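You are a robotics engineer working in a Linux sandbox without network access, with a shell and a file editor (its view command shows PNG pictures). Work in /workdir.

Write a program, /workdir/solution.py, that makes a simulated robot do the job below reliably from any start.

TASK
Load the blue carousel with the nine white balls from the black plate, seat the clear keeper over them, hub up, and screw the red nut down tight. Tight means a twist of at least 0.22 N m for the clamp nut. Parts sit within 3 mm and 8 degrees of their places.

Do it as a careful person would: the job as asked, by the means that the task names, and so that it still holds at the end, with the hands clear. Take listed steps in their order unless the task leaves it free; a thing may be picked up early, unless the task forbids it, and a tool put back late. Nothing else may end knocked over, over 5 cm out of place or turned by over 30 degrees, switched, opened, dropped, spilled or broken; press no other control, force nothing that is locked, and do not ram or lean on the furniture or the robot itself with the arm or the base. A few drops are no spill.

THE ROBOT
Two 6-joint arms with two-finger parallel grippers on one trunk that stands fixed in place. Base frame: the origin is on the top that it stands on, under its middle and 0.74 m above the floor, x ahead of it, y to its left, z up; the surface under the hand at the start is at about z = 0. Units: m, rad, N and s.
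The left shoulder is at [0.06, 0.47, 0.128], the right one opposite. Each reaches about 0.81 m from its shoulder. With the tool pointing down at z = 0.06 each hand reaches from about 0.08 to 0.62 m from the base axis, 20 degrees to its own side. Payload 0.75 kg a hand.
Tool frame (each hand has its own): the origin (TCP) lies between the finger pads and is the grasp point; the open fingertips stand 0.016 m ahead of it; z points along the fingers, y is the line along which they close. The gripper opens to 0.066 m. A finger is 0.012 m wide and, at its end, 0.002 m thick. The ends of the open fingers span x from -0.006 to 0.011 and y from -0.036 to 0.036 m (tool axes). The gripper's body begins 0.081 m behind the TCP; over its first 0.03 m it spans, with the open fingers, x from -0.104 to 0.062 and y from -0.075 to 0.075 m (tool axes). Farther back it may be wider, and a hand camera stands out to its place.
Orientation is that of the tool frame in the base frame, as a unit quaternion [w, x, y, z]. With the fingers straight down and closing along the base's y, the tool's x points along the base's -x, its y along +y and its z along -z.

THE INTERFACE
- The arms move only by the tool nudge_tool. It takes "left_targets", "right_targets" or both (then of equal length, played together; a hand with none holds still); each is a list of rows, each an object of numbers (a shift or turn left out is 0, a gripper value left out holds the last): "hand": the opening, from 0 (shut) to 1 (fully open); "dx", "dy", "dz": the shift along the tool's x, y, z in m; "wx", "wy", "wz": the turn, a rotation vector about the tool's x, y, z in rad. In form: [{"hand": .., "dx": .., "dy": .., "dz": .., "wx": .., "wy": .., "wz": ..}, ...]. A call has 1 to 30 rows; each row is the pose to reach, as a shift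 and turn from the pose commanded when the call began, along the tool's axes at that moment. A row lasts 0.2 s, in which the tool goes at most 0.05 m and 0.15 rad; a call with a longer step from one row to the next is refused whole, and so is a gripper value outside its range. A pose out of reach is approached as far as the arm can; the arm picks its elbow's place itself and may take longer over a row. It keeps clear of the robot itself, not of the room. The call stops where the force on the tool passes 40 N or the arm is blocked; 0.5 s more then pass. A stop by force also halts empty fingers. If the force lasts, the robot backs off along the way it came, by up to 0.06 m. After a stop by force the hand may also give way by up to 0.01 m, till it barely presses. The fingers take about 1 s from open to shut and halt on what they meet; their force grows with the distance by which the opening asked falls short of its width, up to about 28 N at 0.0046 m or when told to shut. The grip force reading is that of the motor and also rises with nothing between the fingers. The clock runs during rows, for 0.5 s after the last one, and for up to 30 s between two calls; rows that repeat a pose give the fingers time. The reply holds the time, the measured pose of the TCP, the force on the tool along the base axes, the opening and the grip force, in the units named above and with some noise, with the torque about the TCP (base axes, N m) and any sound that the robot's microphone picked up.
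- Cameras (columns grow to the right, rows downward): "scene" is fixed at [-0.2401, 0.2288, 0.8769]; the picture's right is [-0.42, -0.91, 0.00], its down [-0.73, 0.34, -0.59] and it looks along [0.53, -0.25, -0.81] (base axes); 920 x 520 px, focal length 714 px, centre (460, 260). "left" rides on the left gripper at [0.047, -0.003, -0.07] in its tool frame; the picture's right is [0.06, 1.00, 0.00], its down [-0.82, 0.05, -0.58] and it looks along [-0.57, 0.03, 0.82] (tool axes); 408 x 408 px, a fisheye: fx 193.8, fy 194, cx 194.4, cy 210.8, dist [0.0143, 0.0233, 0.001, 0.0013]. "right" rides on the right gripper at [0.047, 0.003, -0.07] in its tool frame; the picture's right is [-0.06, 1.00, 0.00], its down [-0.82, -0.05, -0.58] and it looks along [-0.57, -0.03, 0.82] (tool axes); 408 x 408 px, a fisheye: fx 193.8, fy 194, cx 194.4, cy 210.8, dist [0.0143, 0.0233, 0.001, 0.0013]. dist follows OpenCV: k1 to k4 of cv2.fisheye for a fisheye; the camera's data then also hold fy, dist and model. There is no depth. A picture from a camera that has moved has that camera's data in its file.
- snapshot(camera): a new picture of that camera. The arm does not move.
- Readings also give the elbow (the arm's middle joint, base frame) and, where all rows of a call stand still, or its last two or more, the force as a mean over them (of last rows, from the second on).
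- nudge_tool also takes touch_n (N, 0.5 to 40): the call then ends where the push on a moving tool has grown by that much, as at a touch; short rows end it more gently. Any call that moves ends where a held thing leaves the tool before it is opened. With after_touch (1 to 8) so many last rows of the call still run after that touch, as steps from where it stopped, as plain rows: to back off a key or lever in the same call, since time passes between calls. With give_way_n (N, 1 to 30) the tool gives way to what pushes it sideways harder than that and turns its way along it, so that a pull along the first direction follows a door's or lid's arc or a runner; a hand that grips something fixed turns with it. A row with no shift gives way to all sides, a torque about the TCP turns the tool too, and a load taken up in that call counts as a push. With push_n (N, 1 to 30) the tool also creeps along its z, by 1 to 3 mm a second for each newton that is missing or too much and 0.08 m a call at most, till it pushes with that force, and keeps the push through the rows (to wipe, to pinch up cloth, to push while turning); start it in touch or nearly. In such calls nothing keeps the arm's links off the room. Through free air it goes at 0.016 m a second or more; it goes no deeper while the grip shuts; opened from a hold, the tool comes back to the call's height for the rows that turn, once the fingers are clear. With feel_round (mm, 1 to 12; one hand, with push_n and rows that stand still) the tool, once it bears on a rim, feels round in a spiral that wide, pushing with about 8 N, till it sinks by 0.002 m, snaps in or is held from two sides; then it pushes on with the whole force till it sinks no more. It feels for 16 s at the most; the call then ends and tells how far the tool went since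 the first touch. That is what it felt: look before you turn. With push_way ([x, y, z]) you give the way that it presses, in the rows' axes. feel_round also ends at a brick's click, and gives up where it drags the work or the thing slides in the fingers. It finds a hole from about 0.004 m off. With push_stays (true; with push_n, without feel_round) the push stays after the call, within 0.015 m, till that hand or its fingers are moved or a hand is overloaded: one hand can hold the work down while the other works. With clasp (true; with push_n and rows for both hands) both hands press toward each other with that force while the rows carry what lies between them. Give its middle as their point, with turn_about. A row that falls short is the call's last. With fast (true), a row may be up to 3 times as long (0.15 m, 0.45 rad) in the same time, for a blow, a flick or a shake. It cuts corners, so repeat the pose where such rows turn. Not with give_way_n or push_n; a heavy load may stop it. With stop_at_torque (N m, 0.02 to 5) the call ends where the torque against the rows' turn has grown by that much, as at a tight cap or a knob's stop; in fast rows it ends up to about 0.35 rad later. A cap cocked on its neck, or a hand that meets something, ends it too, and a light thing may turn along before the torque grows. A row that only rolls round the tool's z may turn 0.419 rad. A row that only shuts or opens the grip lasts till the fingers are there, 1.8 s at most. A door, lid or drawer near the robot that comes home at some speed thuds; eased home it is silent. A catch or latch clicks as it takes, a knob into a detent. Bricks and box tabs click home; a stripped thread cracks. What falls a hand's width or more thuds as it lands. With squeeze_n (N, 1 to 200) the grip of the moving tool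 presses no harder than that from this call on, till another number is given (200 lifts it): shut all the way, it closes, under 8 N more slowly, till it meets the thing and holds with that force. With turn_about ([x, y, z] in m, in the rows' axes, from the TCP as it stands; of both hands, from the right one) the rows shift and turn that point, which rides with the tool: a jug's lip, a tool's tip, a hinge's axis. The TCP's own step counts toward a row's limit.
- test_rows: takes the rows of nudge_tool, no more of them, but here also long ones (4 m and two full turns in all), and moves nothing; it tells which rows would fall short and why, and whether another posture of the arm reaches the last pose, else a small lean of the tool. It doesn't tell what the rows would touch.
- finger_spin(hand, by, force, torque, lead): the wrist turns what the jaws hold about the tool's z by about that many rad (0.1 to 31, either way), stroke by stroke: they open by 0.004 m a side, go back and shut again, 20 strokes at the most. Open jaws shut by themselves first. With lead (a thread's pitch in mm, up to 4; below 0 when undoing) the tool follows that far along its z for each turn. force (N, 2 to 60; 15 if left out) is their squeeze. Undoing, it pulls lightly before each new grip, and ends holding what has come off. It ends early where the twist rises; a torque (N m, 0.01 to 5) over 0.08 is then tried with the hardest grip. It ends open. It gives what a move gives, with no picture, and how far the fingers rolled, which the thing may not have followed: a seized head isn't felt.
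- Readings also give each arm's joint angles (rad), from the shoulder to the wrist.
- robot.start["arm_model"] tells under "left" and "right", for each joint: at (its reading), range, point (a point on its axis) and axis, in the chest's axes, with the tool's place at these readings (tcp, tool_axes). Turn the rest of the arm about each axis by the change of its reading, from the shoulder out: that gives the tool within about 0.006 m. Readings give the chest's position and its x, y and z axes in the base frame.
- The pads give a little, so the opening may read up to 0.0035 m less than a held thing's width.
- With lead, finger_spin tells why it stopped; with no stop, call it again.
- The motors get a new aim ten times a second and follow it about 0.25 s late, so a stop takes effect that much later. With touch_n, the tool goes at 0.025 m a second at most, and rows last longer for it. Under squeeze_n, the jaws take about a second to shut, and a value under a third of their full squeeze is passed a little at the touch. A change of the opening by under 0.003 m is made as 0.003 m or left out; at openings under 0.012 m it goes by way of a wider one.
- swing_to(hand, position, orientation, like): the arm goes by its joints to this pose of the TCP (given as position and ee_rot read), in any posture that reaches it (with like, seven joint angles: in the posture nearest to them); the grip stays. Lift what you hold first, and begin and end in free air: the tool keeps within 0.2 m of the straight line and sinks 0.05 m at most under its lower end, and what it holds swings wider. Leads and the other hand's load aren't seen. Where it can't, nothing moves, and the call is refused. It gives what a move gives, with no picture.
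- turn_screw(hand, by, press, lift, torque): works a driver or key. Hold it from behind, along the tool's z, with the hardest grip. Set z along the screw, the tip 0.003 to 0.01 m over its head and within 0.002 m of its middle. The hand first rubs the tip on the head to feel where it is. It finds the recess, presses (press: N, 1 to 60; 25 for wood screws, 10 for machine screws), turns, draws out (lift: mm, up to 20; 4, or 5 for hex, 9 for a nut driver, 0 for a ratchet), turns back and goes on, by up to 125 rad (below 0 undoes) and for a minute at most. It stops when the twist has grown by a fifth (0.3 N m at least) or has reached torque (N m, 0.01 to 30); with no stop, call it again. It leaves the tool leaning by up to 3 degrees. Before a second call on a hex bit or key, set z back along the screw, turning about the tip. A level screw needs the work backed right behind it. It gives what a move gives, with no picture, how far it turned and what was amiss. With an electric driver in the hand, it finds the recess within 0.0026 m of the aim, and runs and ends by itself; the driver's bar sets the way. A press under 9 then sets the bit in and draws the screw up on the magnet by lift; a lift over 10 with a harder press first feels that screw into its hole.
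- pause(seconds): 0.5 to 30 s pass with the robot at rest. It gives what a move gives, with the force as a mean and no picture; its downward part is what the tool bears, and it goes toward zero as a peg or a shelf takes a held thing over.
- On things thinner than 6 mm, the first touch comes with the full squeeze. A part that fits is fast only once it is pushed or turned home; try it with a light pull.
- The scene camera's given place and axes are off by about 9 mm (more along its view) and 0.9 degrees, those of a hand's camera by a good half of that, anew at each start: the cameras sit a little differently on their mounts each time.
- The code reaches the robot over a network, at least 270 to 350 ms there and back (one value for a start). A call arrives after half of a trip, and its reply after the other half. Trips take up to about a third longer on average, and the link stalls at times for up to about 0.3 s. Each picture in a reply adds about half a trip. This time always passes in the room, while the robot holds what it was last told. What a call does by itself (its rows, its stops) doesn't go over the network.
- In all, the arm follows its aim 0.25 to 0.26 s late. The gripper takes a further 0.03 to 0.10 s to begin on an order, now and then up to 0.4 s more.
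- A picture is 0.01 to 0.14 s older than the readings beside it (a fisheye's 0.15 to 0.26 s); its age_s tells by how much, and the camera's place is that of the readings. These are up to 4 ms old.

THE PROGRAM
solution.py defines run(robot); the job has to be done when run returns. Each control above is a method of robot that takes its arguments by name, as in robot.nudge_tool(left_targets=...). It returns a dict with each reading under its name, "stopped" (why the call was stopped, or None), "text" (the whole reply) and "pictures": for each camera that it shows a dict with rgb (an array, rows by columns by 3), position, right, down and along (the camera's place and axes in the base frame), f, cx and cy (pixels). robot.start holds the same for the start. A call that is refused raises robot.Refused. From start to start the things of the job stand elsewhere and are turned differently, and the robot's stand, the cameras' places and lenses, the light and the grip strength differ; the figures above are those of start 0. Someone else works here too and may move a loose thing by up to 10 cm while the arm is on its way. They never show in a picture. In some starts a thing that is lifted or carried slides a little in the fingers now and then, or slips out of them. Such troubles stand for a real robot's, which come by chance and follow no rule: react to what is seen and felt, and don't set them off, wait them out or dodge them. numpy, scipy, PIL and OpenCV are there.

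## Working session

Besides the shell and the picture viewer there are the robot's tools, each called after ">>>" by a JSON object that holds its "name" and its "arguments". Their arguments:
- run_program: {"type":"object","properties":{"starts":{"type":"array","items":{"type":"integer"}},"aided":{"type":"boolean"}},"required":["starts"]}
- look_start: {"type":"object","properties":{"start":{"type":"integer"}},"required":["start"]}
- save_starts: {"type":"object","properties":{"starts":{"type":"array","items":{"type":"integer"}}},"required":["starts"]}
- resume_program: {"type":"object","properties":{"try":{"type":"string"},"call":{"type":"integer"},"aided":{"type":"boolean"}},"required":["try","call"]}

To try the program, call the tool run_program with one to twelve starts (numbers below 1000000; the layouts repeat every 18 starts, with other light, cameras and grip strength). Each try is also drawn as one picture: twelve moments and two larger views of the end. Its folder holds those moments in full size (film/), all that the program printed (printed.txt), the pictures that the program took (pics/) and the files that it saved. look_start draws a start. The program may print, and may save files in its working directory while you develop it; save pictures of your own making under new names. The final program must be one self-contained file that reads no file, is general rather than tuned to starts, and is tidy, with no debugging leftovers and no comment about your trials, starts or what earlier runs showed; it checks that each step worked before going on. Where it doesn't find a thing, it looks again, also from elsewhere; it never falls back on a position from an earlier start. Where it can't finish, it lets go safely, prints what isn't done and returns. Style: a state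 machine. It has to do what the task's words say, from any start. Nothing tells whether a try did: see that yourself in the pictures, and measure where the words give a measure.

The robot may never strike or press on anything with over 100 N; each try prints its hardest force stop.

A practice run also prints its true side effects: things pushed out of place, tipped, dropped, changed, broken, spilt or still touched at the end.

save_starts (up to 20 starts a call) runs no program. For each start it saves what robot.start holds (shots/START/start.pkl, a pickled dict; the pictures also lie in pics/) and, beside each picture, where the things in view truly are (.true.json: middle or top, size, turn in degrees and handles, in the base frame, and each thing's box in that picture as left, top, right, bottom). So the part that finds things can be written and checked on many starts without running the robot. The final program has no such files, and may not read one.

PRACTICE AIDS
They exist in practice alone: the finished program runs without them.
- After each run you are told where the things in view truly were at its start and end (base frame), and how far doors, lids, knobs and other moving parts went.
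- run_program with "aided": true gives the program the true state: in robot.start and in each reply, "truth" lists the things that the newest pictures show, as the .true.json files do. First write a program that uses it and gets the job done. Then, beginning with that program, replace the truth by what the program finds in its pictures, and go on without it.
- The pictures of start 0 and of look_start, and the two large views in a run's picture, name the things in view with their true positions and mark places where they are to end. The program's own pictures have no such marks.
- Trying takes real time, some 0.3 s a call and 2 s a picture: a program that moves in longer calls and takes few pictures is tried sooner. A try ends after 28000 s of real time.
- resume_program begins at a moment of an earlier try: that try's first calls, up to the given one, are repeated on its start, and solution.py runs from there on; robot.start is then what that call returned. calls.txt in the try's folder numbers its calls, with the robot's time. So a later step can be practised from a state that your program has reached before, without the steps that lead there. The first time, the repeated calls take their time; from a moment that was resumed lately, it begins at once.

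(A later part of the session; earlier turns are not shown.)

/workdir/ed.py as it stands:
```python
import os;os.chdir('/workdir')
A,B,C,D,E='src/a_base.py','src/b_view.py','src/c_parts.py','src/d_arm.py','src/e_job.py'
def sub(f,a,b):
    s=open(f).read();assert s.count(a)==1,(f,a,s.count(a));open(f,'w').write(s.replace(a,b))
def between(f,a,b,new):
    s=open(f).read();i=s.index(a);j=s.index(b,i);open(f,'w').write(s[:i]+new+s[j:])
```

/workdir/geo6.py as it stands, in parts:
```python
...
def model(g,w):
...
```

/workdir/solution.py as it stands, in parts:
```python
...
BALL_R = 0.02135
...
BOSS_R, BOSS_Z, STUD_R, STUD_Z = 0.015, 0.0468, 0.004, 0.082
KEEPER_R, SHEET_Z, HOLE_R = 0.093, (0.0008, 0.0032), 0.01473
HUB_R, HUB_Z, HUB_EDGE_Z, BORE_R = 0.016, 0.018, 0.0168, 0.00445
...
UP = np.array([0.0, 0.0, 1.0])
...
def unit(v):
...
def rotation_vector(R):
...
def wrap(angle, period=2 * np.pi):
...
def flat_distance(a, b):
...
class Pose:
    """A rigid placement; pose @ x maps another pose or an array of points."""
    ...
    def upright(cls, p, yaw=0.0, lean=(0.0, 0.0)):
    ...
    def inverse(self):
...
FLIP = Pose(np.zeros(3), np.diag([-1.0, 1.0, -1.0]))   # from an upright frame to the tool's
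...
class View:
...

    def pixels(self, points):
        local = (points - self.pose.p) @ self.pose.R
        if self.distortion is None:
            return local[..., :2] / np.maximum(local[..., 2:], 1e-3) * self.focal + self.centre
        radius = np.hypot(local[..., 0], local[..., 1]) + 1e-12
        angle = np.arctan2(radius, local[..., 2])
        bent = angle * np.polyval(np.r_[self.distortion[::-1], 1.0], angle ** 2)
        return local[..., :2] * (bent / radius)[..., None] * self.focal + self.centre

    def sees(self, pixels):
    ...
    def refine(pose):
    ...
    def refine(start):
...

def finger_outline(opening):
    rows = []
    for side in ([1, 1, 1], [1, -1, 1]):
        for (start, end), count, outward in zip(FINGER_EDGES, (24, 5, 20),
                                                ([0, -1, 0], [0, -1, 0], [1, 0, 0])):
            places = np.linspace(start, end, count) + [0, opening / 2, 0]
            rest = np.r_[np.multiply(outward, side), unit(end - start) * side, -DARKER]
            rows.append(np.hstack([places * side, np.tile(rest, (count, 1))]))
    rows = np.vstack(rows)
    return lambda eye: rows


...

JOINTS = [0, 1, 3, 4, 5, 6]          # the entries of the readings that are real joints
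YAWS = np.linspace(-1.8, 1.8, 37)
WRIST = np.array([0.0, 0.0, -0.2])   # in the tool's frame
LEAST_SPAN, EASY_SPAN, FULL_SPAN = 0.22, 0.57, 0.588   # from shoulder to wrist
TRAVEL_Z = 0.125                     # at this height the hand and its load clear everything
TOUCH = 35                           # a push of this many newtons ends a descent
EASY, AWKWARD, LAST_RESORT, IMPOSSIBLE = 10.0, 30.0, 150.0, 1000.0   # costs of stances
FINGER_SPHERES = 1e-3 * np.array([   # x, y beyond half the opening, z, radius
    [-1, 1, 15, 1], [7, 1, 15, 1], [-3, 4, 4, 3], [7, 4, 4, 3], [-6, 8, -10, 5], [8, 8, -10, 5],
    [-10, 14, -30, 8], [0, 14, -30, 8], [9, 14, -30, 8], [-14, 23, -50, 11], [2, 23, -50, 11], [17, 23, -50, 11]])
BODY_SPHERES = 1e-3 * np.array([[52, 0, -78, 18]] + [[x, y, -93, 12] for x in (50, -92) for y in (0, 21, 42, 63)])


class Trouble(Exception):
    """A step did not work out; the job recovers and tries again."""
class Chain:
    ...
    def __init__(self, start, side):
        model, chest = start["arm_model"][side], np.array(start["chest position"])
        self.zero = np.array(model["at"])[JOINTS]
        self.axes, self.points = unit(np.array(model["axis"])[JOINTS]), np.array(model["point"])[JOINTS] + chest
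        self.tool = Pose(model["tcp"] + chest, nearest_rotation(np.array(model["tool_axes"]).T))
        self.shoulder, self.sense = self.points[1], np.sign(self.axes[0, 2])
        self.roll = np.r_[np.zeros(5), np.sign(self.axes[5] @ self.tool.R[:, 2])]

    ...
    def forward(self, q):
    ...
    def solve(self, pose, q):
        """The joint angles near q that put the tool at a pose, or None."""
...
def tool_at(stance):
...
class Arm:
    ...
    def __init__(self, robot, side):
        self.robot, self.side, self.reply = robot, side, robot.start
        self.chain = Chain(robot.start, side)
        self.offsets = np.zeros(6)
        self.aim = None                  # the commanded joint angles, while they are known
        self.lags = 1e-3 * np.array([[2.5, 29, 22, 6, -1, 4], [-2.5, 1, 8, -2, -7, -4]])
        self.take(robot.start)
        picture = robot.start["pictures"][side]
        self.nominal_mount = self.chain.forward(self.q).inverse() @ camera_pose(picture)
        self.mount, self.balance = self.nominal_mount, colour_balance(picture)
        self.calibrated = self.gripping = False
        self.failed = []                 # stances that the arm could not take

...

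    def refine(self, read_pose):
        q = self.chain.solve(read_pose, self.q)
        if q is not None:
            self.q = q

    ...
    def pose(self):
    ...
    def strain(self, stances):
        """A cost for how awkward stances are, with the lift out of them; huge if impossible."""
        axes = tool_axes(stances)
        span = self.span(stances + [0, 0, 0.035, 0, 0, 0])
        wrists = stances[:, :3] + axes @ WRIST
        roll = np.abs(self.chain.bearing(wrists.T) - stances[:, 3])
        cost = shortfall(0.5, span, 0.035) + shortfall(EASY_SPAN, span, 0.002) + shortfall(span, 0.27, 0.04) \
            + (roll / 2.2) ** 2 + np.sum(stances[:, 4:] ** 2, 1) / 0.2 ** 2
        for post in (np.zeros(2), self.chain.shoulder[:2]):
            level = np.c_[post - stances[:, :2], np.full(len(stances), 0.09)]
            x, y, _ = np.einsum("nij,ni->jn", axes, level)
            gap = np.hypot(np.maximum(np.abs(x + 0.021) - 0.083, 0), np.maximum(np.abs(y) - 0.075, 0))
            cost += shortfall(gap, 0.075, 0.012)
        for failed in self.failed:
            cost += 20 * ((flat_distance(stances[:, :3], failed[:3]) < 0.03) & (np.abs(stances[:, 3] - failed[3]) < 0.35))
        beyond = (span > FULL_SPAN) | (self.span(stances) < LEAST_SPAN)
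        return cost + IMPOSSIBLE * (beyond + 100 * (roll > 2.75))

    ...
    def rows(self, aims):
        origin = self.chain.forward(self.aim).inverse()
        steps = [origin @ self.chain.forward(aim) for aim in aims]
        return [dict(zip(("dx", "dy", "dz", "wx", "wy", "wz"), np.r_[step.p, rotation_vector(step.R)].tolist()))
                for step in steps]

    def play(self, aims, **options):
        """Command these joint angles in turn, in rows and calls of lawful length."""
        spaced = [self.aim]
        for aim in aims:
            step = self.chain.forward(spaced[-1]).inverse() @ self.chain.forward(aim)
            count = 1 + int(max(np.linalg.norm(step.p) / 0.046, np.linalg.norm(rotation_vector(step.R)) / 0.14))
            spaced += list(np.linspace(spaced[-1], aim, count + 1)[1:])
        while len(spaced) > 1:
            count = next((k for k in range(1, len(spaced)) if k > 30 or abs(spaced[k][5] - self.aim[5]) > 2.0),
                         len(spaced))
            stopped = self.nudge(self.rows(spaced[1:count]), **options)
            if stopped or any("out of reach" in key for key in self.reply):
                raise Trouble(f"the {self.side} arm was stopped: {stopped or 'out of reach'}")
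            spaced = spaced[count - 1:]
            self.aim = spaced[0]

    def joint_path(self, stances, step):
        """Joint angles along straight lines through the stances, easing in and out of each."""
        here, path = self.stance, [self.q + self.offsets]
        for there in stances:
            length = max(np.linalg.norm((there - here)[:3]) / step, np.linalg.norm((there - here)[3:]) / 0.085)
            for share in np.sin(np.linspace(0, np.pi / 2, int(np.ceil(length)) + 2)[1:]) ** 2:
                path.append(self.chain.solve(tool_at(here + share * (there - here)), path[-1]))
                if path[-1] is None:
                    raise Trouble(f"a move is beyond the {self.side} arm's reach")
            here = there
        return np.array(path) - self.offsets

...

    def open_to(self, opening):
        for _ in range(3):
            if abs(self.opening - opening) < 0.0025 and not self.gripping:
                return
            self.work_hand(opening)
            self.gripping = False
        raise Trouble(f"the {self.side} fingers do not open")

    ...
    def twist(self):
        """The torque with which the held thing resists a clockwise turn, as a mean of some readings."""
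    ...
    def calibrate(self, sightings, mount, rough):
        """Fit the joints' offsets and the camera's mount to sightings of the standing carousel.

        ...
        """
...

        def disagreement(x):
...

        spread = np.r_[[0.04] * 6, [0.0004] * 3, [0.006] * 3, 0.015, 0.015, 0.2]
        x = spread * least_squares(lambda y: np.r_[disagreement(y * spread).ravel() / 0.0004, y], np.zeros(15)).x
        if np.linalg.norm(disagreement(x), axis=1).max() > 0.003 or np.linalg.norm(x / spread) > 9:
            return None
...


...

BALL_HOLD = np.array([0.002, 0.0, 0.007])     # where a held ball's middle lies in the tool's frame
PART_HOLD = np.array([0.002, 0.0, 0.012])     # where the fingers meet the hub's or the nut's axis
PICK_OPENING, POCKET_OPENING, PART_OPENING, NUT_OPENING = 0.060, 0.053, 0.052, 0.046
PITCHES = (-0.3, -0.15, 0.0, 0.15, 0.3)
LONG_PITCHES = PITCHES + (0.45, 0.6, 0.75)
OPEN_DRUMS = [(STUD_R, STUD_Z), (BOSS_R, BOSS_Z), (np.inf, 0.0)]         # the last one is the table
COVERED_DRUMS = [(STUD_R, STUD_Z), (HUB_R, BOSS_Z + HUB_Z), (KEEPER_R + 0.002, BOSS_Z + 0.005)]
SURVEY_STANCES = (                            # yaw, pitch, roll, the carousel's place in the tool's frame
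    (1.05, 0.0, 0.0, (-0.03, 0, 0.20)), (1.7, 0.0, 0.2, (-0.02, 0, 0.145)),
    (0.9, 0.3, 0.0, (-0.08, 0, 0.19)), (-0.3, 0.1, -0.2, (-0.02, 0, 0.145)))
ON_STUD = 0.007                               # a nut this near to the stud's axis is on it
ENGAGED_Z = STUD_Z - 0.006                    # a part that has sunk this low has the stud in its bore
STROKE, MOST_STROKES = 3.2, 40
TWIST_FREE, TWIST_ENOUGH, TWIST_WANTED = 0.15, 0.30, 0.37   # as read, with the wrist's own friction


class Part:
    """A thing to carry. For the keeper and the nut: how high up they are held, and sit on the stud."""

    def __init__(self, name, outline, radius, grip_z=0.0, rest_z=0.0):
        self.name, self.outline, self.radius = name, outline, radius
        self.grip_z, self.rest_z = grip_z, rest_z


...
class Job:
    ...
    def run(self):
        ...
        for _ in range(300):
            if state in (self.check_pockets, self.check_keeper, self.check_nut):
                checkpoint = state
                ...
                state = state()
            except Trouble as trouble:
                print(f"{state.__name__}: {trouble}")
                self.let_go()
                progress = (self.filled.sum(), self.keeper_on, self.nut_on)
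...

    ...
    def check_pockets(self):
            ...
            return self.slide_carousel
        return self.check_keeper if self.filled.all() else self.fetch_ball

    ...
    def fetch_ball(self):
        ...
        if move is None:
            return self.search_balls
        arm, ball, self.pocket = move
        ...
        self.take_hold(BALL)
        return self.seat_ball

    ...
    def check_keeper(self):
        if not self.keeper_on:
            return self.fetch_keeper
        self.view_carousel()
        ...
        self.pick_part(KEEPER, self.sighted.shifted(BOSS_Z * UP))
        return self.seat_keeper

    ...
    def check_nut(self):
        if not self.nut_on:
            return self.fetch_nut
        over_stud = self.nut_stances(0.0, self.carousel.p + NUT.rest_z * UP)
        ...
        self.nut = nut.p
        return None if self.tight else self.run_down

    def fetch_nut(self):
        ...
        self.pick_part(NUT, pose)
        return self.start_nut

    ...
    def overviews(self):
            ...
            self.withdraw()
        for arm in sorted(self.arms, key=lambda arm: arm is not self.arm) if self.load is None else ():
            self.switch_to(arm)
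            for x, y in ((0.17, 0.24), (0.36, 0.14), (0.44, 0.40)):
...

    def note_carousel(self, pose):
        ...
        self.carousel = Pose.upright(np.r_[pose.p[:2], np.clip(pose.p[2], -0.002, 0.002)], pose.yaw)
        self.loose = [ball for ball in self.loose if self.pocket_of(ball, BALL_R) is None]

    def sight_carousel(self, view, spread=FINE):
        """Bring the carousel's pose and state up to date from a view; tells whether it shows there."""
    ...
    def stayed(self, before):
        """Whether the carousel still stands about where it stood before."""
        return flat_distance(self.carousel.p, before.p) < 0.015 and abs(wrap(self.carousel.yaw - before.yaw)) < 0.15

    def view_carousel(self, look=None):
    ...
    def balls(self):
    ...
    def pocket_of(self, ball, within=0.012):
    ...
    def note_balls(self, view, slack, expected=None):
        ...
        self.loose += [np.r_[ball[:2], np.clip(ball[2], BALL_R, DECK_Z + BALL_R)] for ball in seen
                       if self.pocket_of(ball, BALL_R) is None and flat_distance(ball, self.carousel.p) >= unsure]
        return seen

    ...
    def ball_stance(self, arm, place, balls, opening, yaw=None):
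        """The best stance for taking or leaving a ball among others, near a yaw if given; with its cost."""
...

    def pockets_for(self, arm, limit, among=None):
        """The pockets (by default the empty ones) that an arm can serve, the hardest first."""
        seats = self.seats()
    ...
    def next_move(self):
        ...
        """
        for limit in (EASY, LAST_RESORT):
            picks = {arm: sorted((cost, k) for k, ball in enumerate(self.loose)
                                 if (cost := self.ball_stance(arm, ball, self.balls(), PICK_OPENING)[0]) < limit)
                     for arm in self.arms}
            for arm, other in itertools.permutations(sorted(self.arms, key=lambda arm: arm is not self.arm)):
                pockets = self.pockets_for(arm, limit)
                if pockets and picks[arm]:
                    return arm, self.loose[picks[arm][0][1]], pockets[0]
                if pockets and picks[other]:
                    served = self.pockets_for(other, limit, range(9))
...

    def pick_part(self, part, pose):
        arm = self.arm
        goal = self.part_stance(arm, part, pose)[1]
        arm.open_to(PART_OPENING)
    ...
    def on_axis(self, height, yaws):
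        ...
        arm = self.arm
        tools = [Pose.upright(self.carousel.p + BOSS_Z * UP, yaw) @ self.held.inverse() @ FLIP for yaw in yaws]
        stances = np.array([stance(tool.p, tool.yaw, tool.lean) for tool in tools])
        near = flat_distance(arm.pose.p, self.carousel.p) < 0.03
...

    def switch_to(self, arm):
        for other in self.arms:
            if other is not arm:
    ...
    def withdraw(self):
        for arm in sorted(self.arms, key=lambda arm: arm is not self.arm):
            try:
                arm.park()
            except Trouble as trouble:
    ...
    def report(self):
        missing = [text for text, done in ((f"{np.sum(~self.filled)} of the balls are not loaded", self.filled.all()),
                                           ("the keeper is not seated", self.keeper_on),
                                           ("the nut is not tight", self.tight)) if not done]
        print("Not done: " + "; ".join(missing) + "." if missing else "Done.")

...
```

```bash
cd /workdir && cat > /tmp/tidy.py <<'EOF'
import sys; sys.path.insert(0,'/workdir')
from ed import *
sub(D,'''    [-1, 1, 15, 1], [7, 1, 15, 1], [-3, 4, 4, 3], [7, 4, 4, 3], [-6, 8, -10, 5], [8, 8, -10, 5],
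    [-10, 14, -30, 8], [0, 14, -30, 8], [9, 14, -30, 8], [-14, 23, -50, 11], [2, 23, -50, 11], [17, 23, -50, 11]])
BODY_SPHERES = 1e-3 * np.array([[52, 0, -78, 18]] + [[x, y, -93, 12] for x in (50, -92) for y in (0, 21, 42, 63)])
''','''    [-1, 1, 15, 1], [7, 1, 15, 1], [-3, 4, 4, 3], [7, 4, 4, 3], [-6, 8, -10, 5], [8, 8, -10, 5],
    [-10, 14, -30, 8], [0, 14, -30, 8], [9, 14, -30, 8],
    [-14, 23, -50, 11], [2, 23, -50, 11], [17, 23, -50, 11]])
BODY_SPHERES = 1e-3 * np.array(      # x, y, z, radius
    [[52, 0, -78, 18]] + [[x, y, -93, 12] for x in (50, -92) for y in (0, 21, 42, 63)])
''')
sub(D,'''JOINTS = [0, 1, 3, 4, 5, 6]          # the entries of the readings that are real joints
YAWS = np.linspace(-1.8, 1.8, 37)
WRIST = np.array([0.0, 0.0, -0.2])   # in the tool's frame
LEAST_SPAN, EASY_SPAN, FULL_SPAN = 0.22, 0.57, 0.588   # from shoulder to wrist
TRAVEL_Z = 0.125                     # at this height the hand and its load clear everything
TOUCH = 35                           # a push of this many newtons ends a descent
EASY, AWKWARD, LAST_RESORT, IMPOSSIBLE = 10.0, 30.0, 150.0, 1000.0   # costs of stances
''','''LEAST_SPAN, EASY_SPAN, FULL_SPAN = 0.22, 0.57, 0.588                 # from shoulder to wrist
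EASY, AWKWARD, LAST_RESORT, IMPOSSIBLE = 10.0, 30.0, 150.0, 1000.0   # costs of stances
YAWS = np.linspace(-1.8, 1.8, 37)    # the hand's turns about the vertical that are considered
JOINTS = [0, 1, 3, 4, 5, 6]          # the entries of the readings that are real joints
WRIST = np.array([0.0, 0.0, -0.2])   # in the tool's frame
TRAVEL_Z = 0.125                     # at this height the hand and its load clear everything
TOUCH = 35                           # a push of this many newtons ends a descent
''')
sub(D,'''        self.axes, self.points = unit(np.array(model["axis"])[JOINTS]), np.array(model["point"])[JOINTS] + chest
''','''        self.axes = unit(np.array(model["axis"])[JOINTS])
        self.points = np.array(model["point"])[JOINTS] + chest
''')
sub(D,'''            cost += 20 * ((flat_distance(stances[:, :3], failed[:3]) < 0.03) & (np.abs(stances[:, 3] - failed[3]) < 0.35))
''','''            same_place = flat_distance(stances[:, :3], failed[:3]) < 0.03
            cost += 20 * (same_place & (np.abs(stances[:, 3] - failed[3]) < 0.35))
''')
sub(D,'''        origin = self.chain.forward(self.aim).inverse()
        steps = [origin @ self.chain.forward(aim) for aim in aims]
        return [dict(zip(("dx", "dy", "dz", "wx", "wy", "wz"), np.r_[step.p, rotation_vector(step.R)].tolist()))
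                for step in steps]
''','''        """The rows for nudge_tool that lead from the commanded pose to these joint angles."""
        origin = self.chain.forward(self.aim).inverse()
        steps = [origin @ self.chain.forward(aim) for aim in aims]
        names = ("dx", "dy", "dz", "wx", "wy", "wz")
        return [dict(zip(names, np.r_[step.p, rotation_vector(step.R)].tolist())) for step in steps]
''')
sub(D,'''            count = 1 + int(max(np.linalg.norm(step.p) / 0.046, np.linalg.norm(rotation_vector(step.R)) / 0.14))
''','''            shift, turn = np.linalg.norm(step.p), np.linalg.norm(rotation_vector(step.R))
            count = 1 + int(max(shift / 0.046, turn / 0.14))
''')
sub(D,'''            count = next((k for k in range(1, len(spaced)) if k > 30 or abs(spaced[k][5] - self.aim[5]) > 2.0),
                         len(spaced))
''','''            beyond = (k for k in range(1, len(spaced)) if k > 30 or abs(spaced[k][5] - self.aim[5]) > 2.0)
            count = next(beyond, len(spaced))
''')
sub(D,'''            length = max(np.linalg.norm((there - here)[:3]) / step, np.linalg.norm((there - here)[3:]) / 0.085)
            for share in np.sin(np.linspace(0, np.pi / 2, int(np.ceil(length)) + 2)[1:]) ** 2:
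                path.append(self.chain.solve(tool_at(here + share * (there - here)), path[-1]))
''','''            way = there - here
            length = max(np.linalg.norm(way[:3]) / step, np.linalg.norm(way[3:]) / 0.085)
            for share in np.sin(np.linspace(0, np.pi / 2, int(np.ceil(length)) + 2)[1:]) ** 2:
                path.append(self.chain.solve(tool_at(here + share * way), path[-1]))
''')
sub(D,'''        spread = np.r_[[0.04] * 6, [0.0004] * 3, [0.006] * 3, 0.015, 0.015, 0.2]
        x = spread * least_squares(lambda y: np.r_[disagreement(y * spread).ravel() / 0.0004, y], np.zeros(15)).x
''','''        def residuals(scaled):
            return np.r_[disagreement(scaled * spread).ravel() / 0.0004, scaled]

        spread = np.r_[[0.04] * 6, [0.0004] * 3, [0.006] * 3, 0.015, 0.015, 0.2]
        x = spread * least_squares(residuals, np.zeros(15)).x
''')
sub(D,'''        self.aim = None                  # the commanded joint angles, while they are known
        self.lags = 1e-3''','''        self.aim = None                  # the commanded joint angles, while they are known
        # Reading less command of each joint when driven down and up; go keeps this up to date.
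        self.lags = 1e-3''')
sub(D,'''    def refine(self, read_pose):
''','''    def refine(self, read_pose):
        """Sharpen the coarse joint readings with the finer reading of the tool's pose."""
''')
sub(E,'''        return flat_distance(self.carousel.p, before.p) < 0.015 and abs(wrap(self.carousel.yaw - before.yaw)) < 0.15
''','''        turn = abs(wrap(self.carousel.yaw - before.yaw))
        return flat_distance(self.carousel.p, before.p) < 0.015 and turn < 0.15
''')
sub(E,'''                       if self.pocket_of(ball, BALL_R) is None and flat_distance(ball, self.carousel.p) >= unsure]
''','''                       if self.pocket_of(ball, BALL_R) is None
                       and flat_distance(ball, self.carousel.p) >= unsure]
''')
sub(E,'''        for limit in (EASY, LAST_RESORT):
            picks = {arm: sorted((cost, k) for k, ball in enumerate(self.loose)
                                 if (cost := self.ball_stance(arm, ball, self.balls(), PICK_OPENING)[0]) < limit)
                     for arm in self.arms}
            for arm, other in itertools.permutations(sorted(self.arms, key=lambda arm: arm is not self.arm)):
                pockets = self.pockets_for(arm, limit)
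                if pockets and picks[arm]:
                    return arm, self.loose[picks[arm][0][1]], pockets[0]
''','''        for limit in (EASY, LAST_RESORT):
            picks = {arm: self.balls_for(arm, limit) for arm in self.arms}
            for arm, other in itertools.permutations(self.working_arm_first()):
                pockets = self.pockets_for(arm, limit)
                if pockets and picks[arm]:
                    return arm, picks[arm][0], pockets[0]
''')
sub(E,'''    def pockets_for(self, arm, limit, among=None):
''','''    def balls_for(self, arm, limit):
        """The loose balls that an arm can take, the easiest first."""
        costs = [self.ball_stance(arm, ball, self.balls(), PICK_OPENING)[0] for ball in self.loose]
        return [self.loose[k] for k in np.argsort(costs) if costs[k] < limit]

    def pockets_for(self, arm, limit, among=None):
''')
sub(E,'''        for arm in sorted(self.arms, key=lambda arm: arm is not self.arm) if self.load is None else ():
''','''        for arm in self.working_arm_first() if self.load is None else ():
''')
sub(E,'''        for arm in sorted(self.arms, key=lambda arm: arm is not self.arm):
            try:
''','''        for arm in self.working_arm_first():
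            try:
''')
sub(E,'''    def switch_to(self, arm):
''','''    def working_arm_first(self):
        return sorted(self.arms, key=lambda arm: arm is not self.arm)

    def switch_to(self, arm):
''')
sub(E,'''        tools = [Pose.upright(self.carousel.p + BOSS_Z * UP, yaw) @ self.held.inverse() @ FLIP for yaw in yaws]
''','''        boss = self.carousel.p + BOSS_Z * UP
        tools = [Pose.upright(boss, yaw) @ self.held.inverse() @ FLIP for yaw in yaws]
''')
sub(E,'''        missing = [text for text, done in ((f"{np.sum(~self.filled)} of the balls are not loaded", self.filled.all()),
                                           ("the keeper is not seated", self.keeper_on),
                                           ("the nut is not tight", self.tight)) if not done]
''','''        steps = {f"{np.sum(~self.filled)} of the balls are not loaded": self.filled.all(),
                 "the keeper is not seated": self.keeper_on,
                 "the nut is not tight": self.tight}
        missing = [text for text, done in steps.items() if not done]
''')
sub(E,'''            except Trouble as trouble:
                print(f"{state.__name__}: {trouble}")
''','''            except (Trouble, np.linalg.LinAlgError) as trouble:
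                print(f"{state.__name__}: {trouble}")
''')
between(E,"BALL_HOLD = np","class Part:",'''BALL_HOLD = np.array([0.002, 0.0, 0.007])   # where a held ball's middle lies in the tool's frame
PART_HOLD = np.array([0.002, 0.0, 0.012])   # where the fingers meet the hub's or the nut's axis
ON_STUD = 0.007                             # a nut this near to the stud's axis is on it
ENGAGED_Z = STUD_Z - 0.006                  # a part that has sunk this low has the stud in its bore
STROKE, MOST_STROKES = 3.2, 40              # the wrist's turn in one stroke on the nut; strokes in all
PICK_OPENING, POCKET_OPENING, PART_OPENING, NUT_OPENING = 0.060, 0.053, 0.052, 0.046
PITCHES = (-0.3, -0.15, 0.0, 0.15, 0.3)
LONG_PITCHES = PITCHES + (0.45, 0.6, 0.75)

# Twists as the wrist reads them, with its own friction: they leave a margin over the 0.22 N m asked for.
TWIST_FREE, TWIST_ENOUGH, TWIST_WANTED = 0.15, 0.30, 0.37

# What the hand has to clear, as radius and top of drums round the stud. An endless one is the table.
OPEN_DRUMS = [(STUD_R, STUD_Z), (BOSS_R, BOSS_Z), (np.inf, 0.0)]
COVERED_DRUMS = [(STUD_R, STUD_Z), (HUB_R, BOSS_Z + HUB_Z), (KEEPER_R + 0.002, BOSS_Z + 0.005)]

# The views for an arm's calibration: yaw, pitch, roll, and the carousel's place in the tool's frame.
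SURVEY_STANCES = ((1.05, 0.0, 0.0, (-0.03, 0, 0.20)), (1.7, 0.0, 0.2, (-0.02, 0, 0.145)),
                  (0.9, 0.3, 0.0, (-0.08, 0, 0.19)), (-0.3, 0.1, -0.2, (-0.02, 0, 0.145)))


''')
# state docstrings
for name,doc in [
 ("survey","Get a first rough idea of where the carousel and the balls are."),
 ("check_pockets","See from above which pockets are filled."),
 ("fetch_ball","Choose a ball and a pocket for it, look at the ball closely, and take it."),
 ("seat_ball","Look at the chosen pocket and lower the ball into it."),
 ("search_balls","No known ball is left for the empty pockets: look all over the table."),
 ("check_keeper","See that the keeper sits level on the boss; if not, take it up again."),
 ("fetch_keeper","Take the keeper by its hub."),
 ("seat_keeper","Lower the keeper over the stud, with its holes over the balls."),
 ("check_nut","See that the nut is on the stud and the keeper under it."),
 ("fetch_nut","Take the nut by its rim."),
 ("start_nut","Set the nut on the stud."),
 ("run_down","Turn the nut clockwise, stroke by stroke, until it resists."),
 ("tighten","Turn the nut on in small steps until it bears the wanted twist."),
]:
    sub(E,f"    def {name}(self):\n",f'    def {name}(self):\n        """{doc}"""\n')
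EOF
python3 /tmp/tidy.py && python3 build.py final && awk 'length>110{print FNR": "$0}' solution.py; python3 - <<'E'
import ast
s=open('/workdir/solution.py').read()
t=ast.parse(s)
for n in ast.walk(t):
    if isinstance(n,ast.FunctionDef) and not ast.get_docstring(n) and n.end_lineno-n.lineno>5: print(n.name,n.end_lineno-n.lineno)
E
grep -n "#" solution.py | cut -c1-170
```

```text
finger_outline 9
__init__ 11
pixels 7
starts 9
refine 6
starts 8
__init__ 7
__init__ 12
open_to 6
__init__ 17
pick_part 9
16:# Sizes of the parts in metres. A part's frame has its origin under its middle, z up.
18:SEAT_Z = 0.031                       # middle of a ball that sits in a pocket
26:TABLE = (-0.12, 0.70, -0.62, 0.62)   # x and y limits of the area that is searched
31:# ---------------------------------------------------------------- geometry
95:FLIP = Pose(np.zeros(3), np.diag([-1.0, 1.0, -1.0]))   # from an upright frame to the tool's
102:# ---------------------------------------------------------------- pictures
205:# ---------------------------------------------------------------- outlines and their fit
206:# An outline has one row per point: place, outward direction, tangent, colour change outward.
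342:# ---------------------------------------------------------------- the parts
546:# ---------------------------------------------------------------- the fingers, in the tool's frame
548:FINGER_EDGES = 1e-3 * np.array([[[-23.8, 6.2, -45.0], [-2.8, 0.3, 12.7]],     # inner
549:                                [[0.7, 0.0, 15.75], [5.6, 0.0, 15.75]],       # tip
550:                                [[8.7, 3.1, 12.9], [15.2, 17.8, -20.0]]])     # outer
582:# ---------------------------------------------------------------- the arms
584:LEAST_SPAN, EASY_SPAN, FULL_SPAN = 0.22, 0.57, 0.588                 # from shoulder to wrist
585:EASY, AWKWARD, LAST_RESORT, IMPOSSIBLE = 10.0, 30.0, 150.0, 1000.0   # costs of stances
586:YAWS = np.linspace(-1.8, 1.8, 37)    # the hand's turns about the vertical that are considered
587:JOINTS = [0, 1, 3, 4, 5, 6]          # the entries of the readings that are real joints
588:WRIST = np.array([0.0, 0.0, -0.2])   # in the tool's frame
589:TRAVEL_Z = 0.125                     # at this height the hand and its load clear everything
590:TOUCH = 35                           # a push of this many newtons ends a descent
591:FINGER_SPHERES = 1e-3 * np.array([   # x, y beyond half the opening, z, radius
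595:BODY_SPHERES = 1e-3 * np.array(      # x, y, z, radius
697:        self.aim = None                  # the commanded joint angles, while they are known
698:        # Reading less command of each joint when driven down and up; go keeps this up to date.
705:        self.failed = []                 # stances that the arm could not take
707:    # -- readings
748:    # -- choice of stance
784:    # -- moves
948:    # -- calibration
978:# ---------------------------------------------------------------- the job
980:BALL_HOLD = np.array([0.002, 0.0, 0.007])   # where a held ball's middle lies in the tool's frame
981:PART_HOLD = np.array([0.002, 0.0, 0.012])   # where the fingers meet the hub's or the nut's axis
982:ON_STUD = 0.007                             # a nut this near to the stud's axis is on it
983:ENGAGED_Z = STUD_Z - 0.006                  # a part that has sunk this low has the stud in its bore
984:STROKE, MOST_STROKES = 3.2, 40              # the wrist's turn in one stroke on the nut; strokes in all
989:# Twists as the wrist reads them, with its own friction: they leave a margin over the 0.22 N m asked for.
992:# What the hand has to clear, as radius and top of drums round the stud. An endless one is the table.
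996:# The views for an arm's calibration: yaw, pitch, roll, and the carousel's place in the tool's frame.
1022:        self.sighted = None              # the carousel's pose as last seen
1023:        self.carousel = None             # the same, set level
1024:        self.sighted_in = None           # the view that showed it
1025:        self.first_place = None          # where it stood at the start
1026:        self.filled = np.zeros(9, bool)  # pockets that hold a ball
1027:        self.loose = []                  # balls that are not in a pocket
1028:        self.pocket = None               # where the ball in hand is to go
1029:        self.load = None                 # the part in hand
1030:        self.source = None               # the stance in which it was taken
1031:        self.held = None                 # its pose in the tool's frame
1032:        self.nut = None                  # where the nut stands on the stud
1057:    # -- states
1262:    # -- looking
1344:    # -- keeping track of the balls
1435:    # -- the keeper and the nut
1558:    # -- the hands
```

```bash
cd /workdir && cat > /tmp/tidy2.py <<'EOF'
import sys; sys.path.insert(0,'/workdir')
from ed import *
sub(C,"def finger_outline(opening):\n",'def finger_outline(opening):\n    """The edges of both fingers that the hand\'s camera sees."""\n')
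sub(B,"    def pixels(self, points):\n",'    def pixels(self, points):\n        """Where points of the base frame lie in the picture, as (column, row)."""\n')
sub(D,"    def open_to(self, opening):\n",'    def open_to(self, opening):\n        """Set the empty fingers, or open them from a hold, and see that they get there."""\n')
sub(E,"    def pick_part(self, part, pose):\n",'    def pick_part(self, part, pose):\n        """Grip the keeper or the nut where it has just been seen."""\n')
EOF
python3 /tmp/tidy2.py && python3 build.py && python3 build.py final && python3 -c "
import ast;s=open('solution.py').read();compile(s,'s','exec');print(len(s.splitlines()))" && tail -25 solution.py && grep -nE "open\(|pickle|truth|import " solution.py; md5sum solution.py; cp solution.py final_018.py
```

```text
1641
                arm.travel(self.source)
                arm.descend(self.source)
        except Trouble as trouble:
            print(f"let_go: {trouble}")
        if arm.gripping:
            arm.work_hand(POCKET_OPENING)
            arm.gripping = False

    def withdraw(self):
        for arm in self.working_arm_first():
            try:
                arm.park()
            except Trouble as trouble:
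                print(f"withdraw: {trouble}")

    def report(self):
        steps = {f"{np.sum(~self.filled)} of the balls are not loaded": self.filled.all(),
                 "the keeper is not seated": self.keeper_on,
                 "the nut is not tight": self.tight}
        missing = [text for text, done in steps.items() if not done]
        print("Not done: " + "; ".join(missing) + "." if missing else "Done.")


def run(robot):
    Job(robot).run()
7:import collections
8:import itertools
10:import cv2
11:import numpy as np
12:from scipy import ndimage
13:from scipy.optimize import least_squares
14:from scipy.spatial.transform import Rotation
c3e344a5ca9d148c8dc881256b3c5080  solution.py
```

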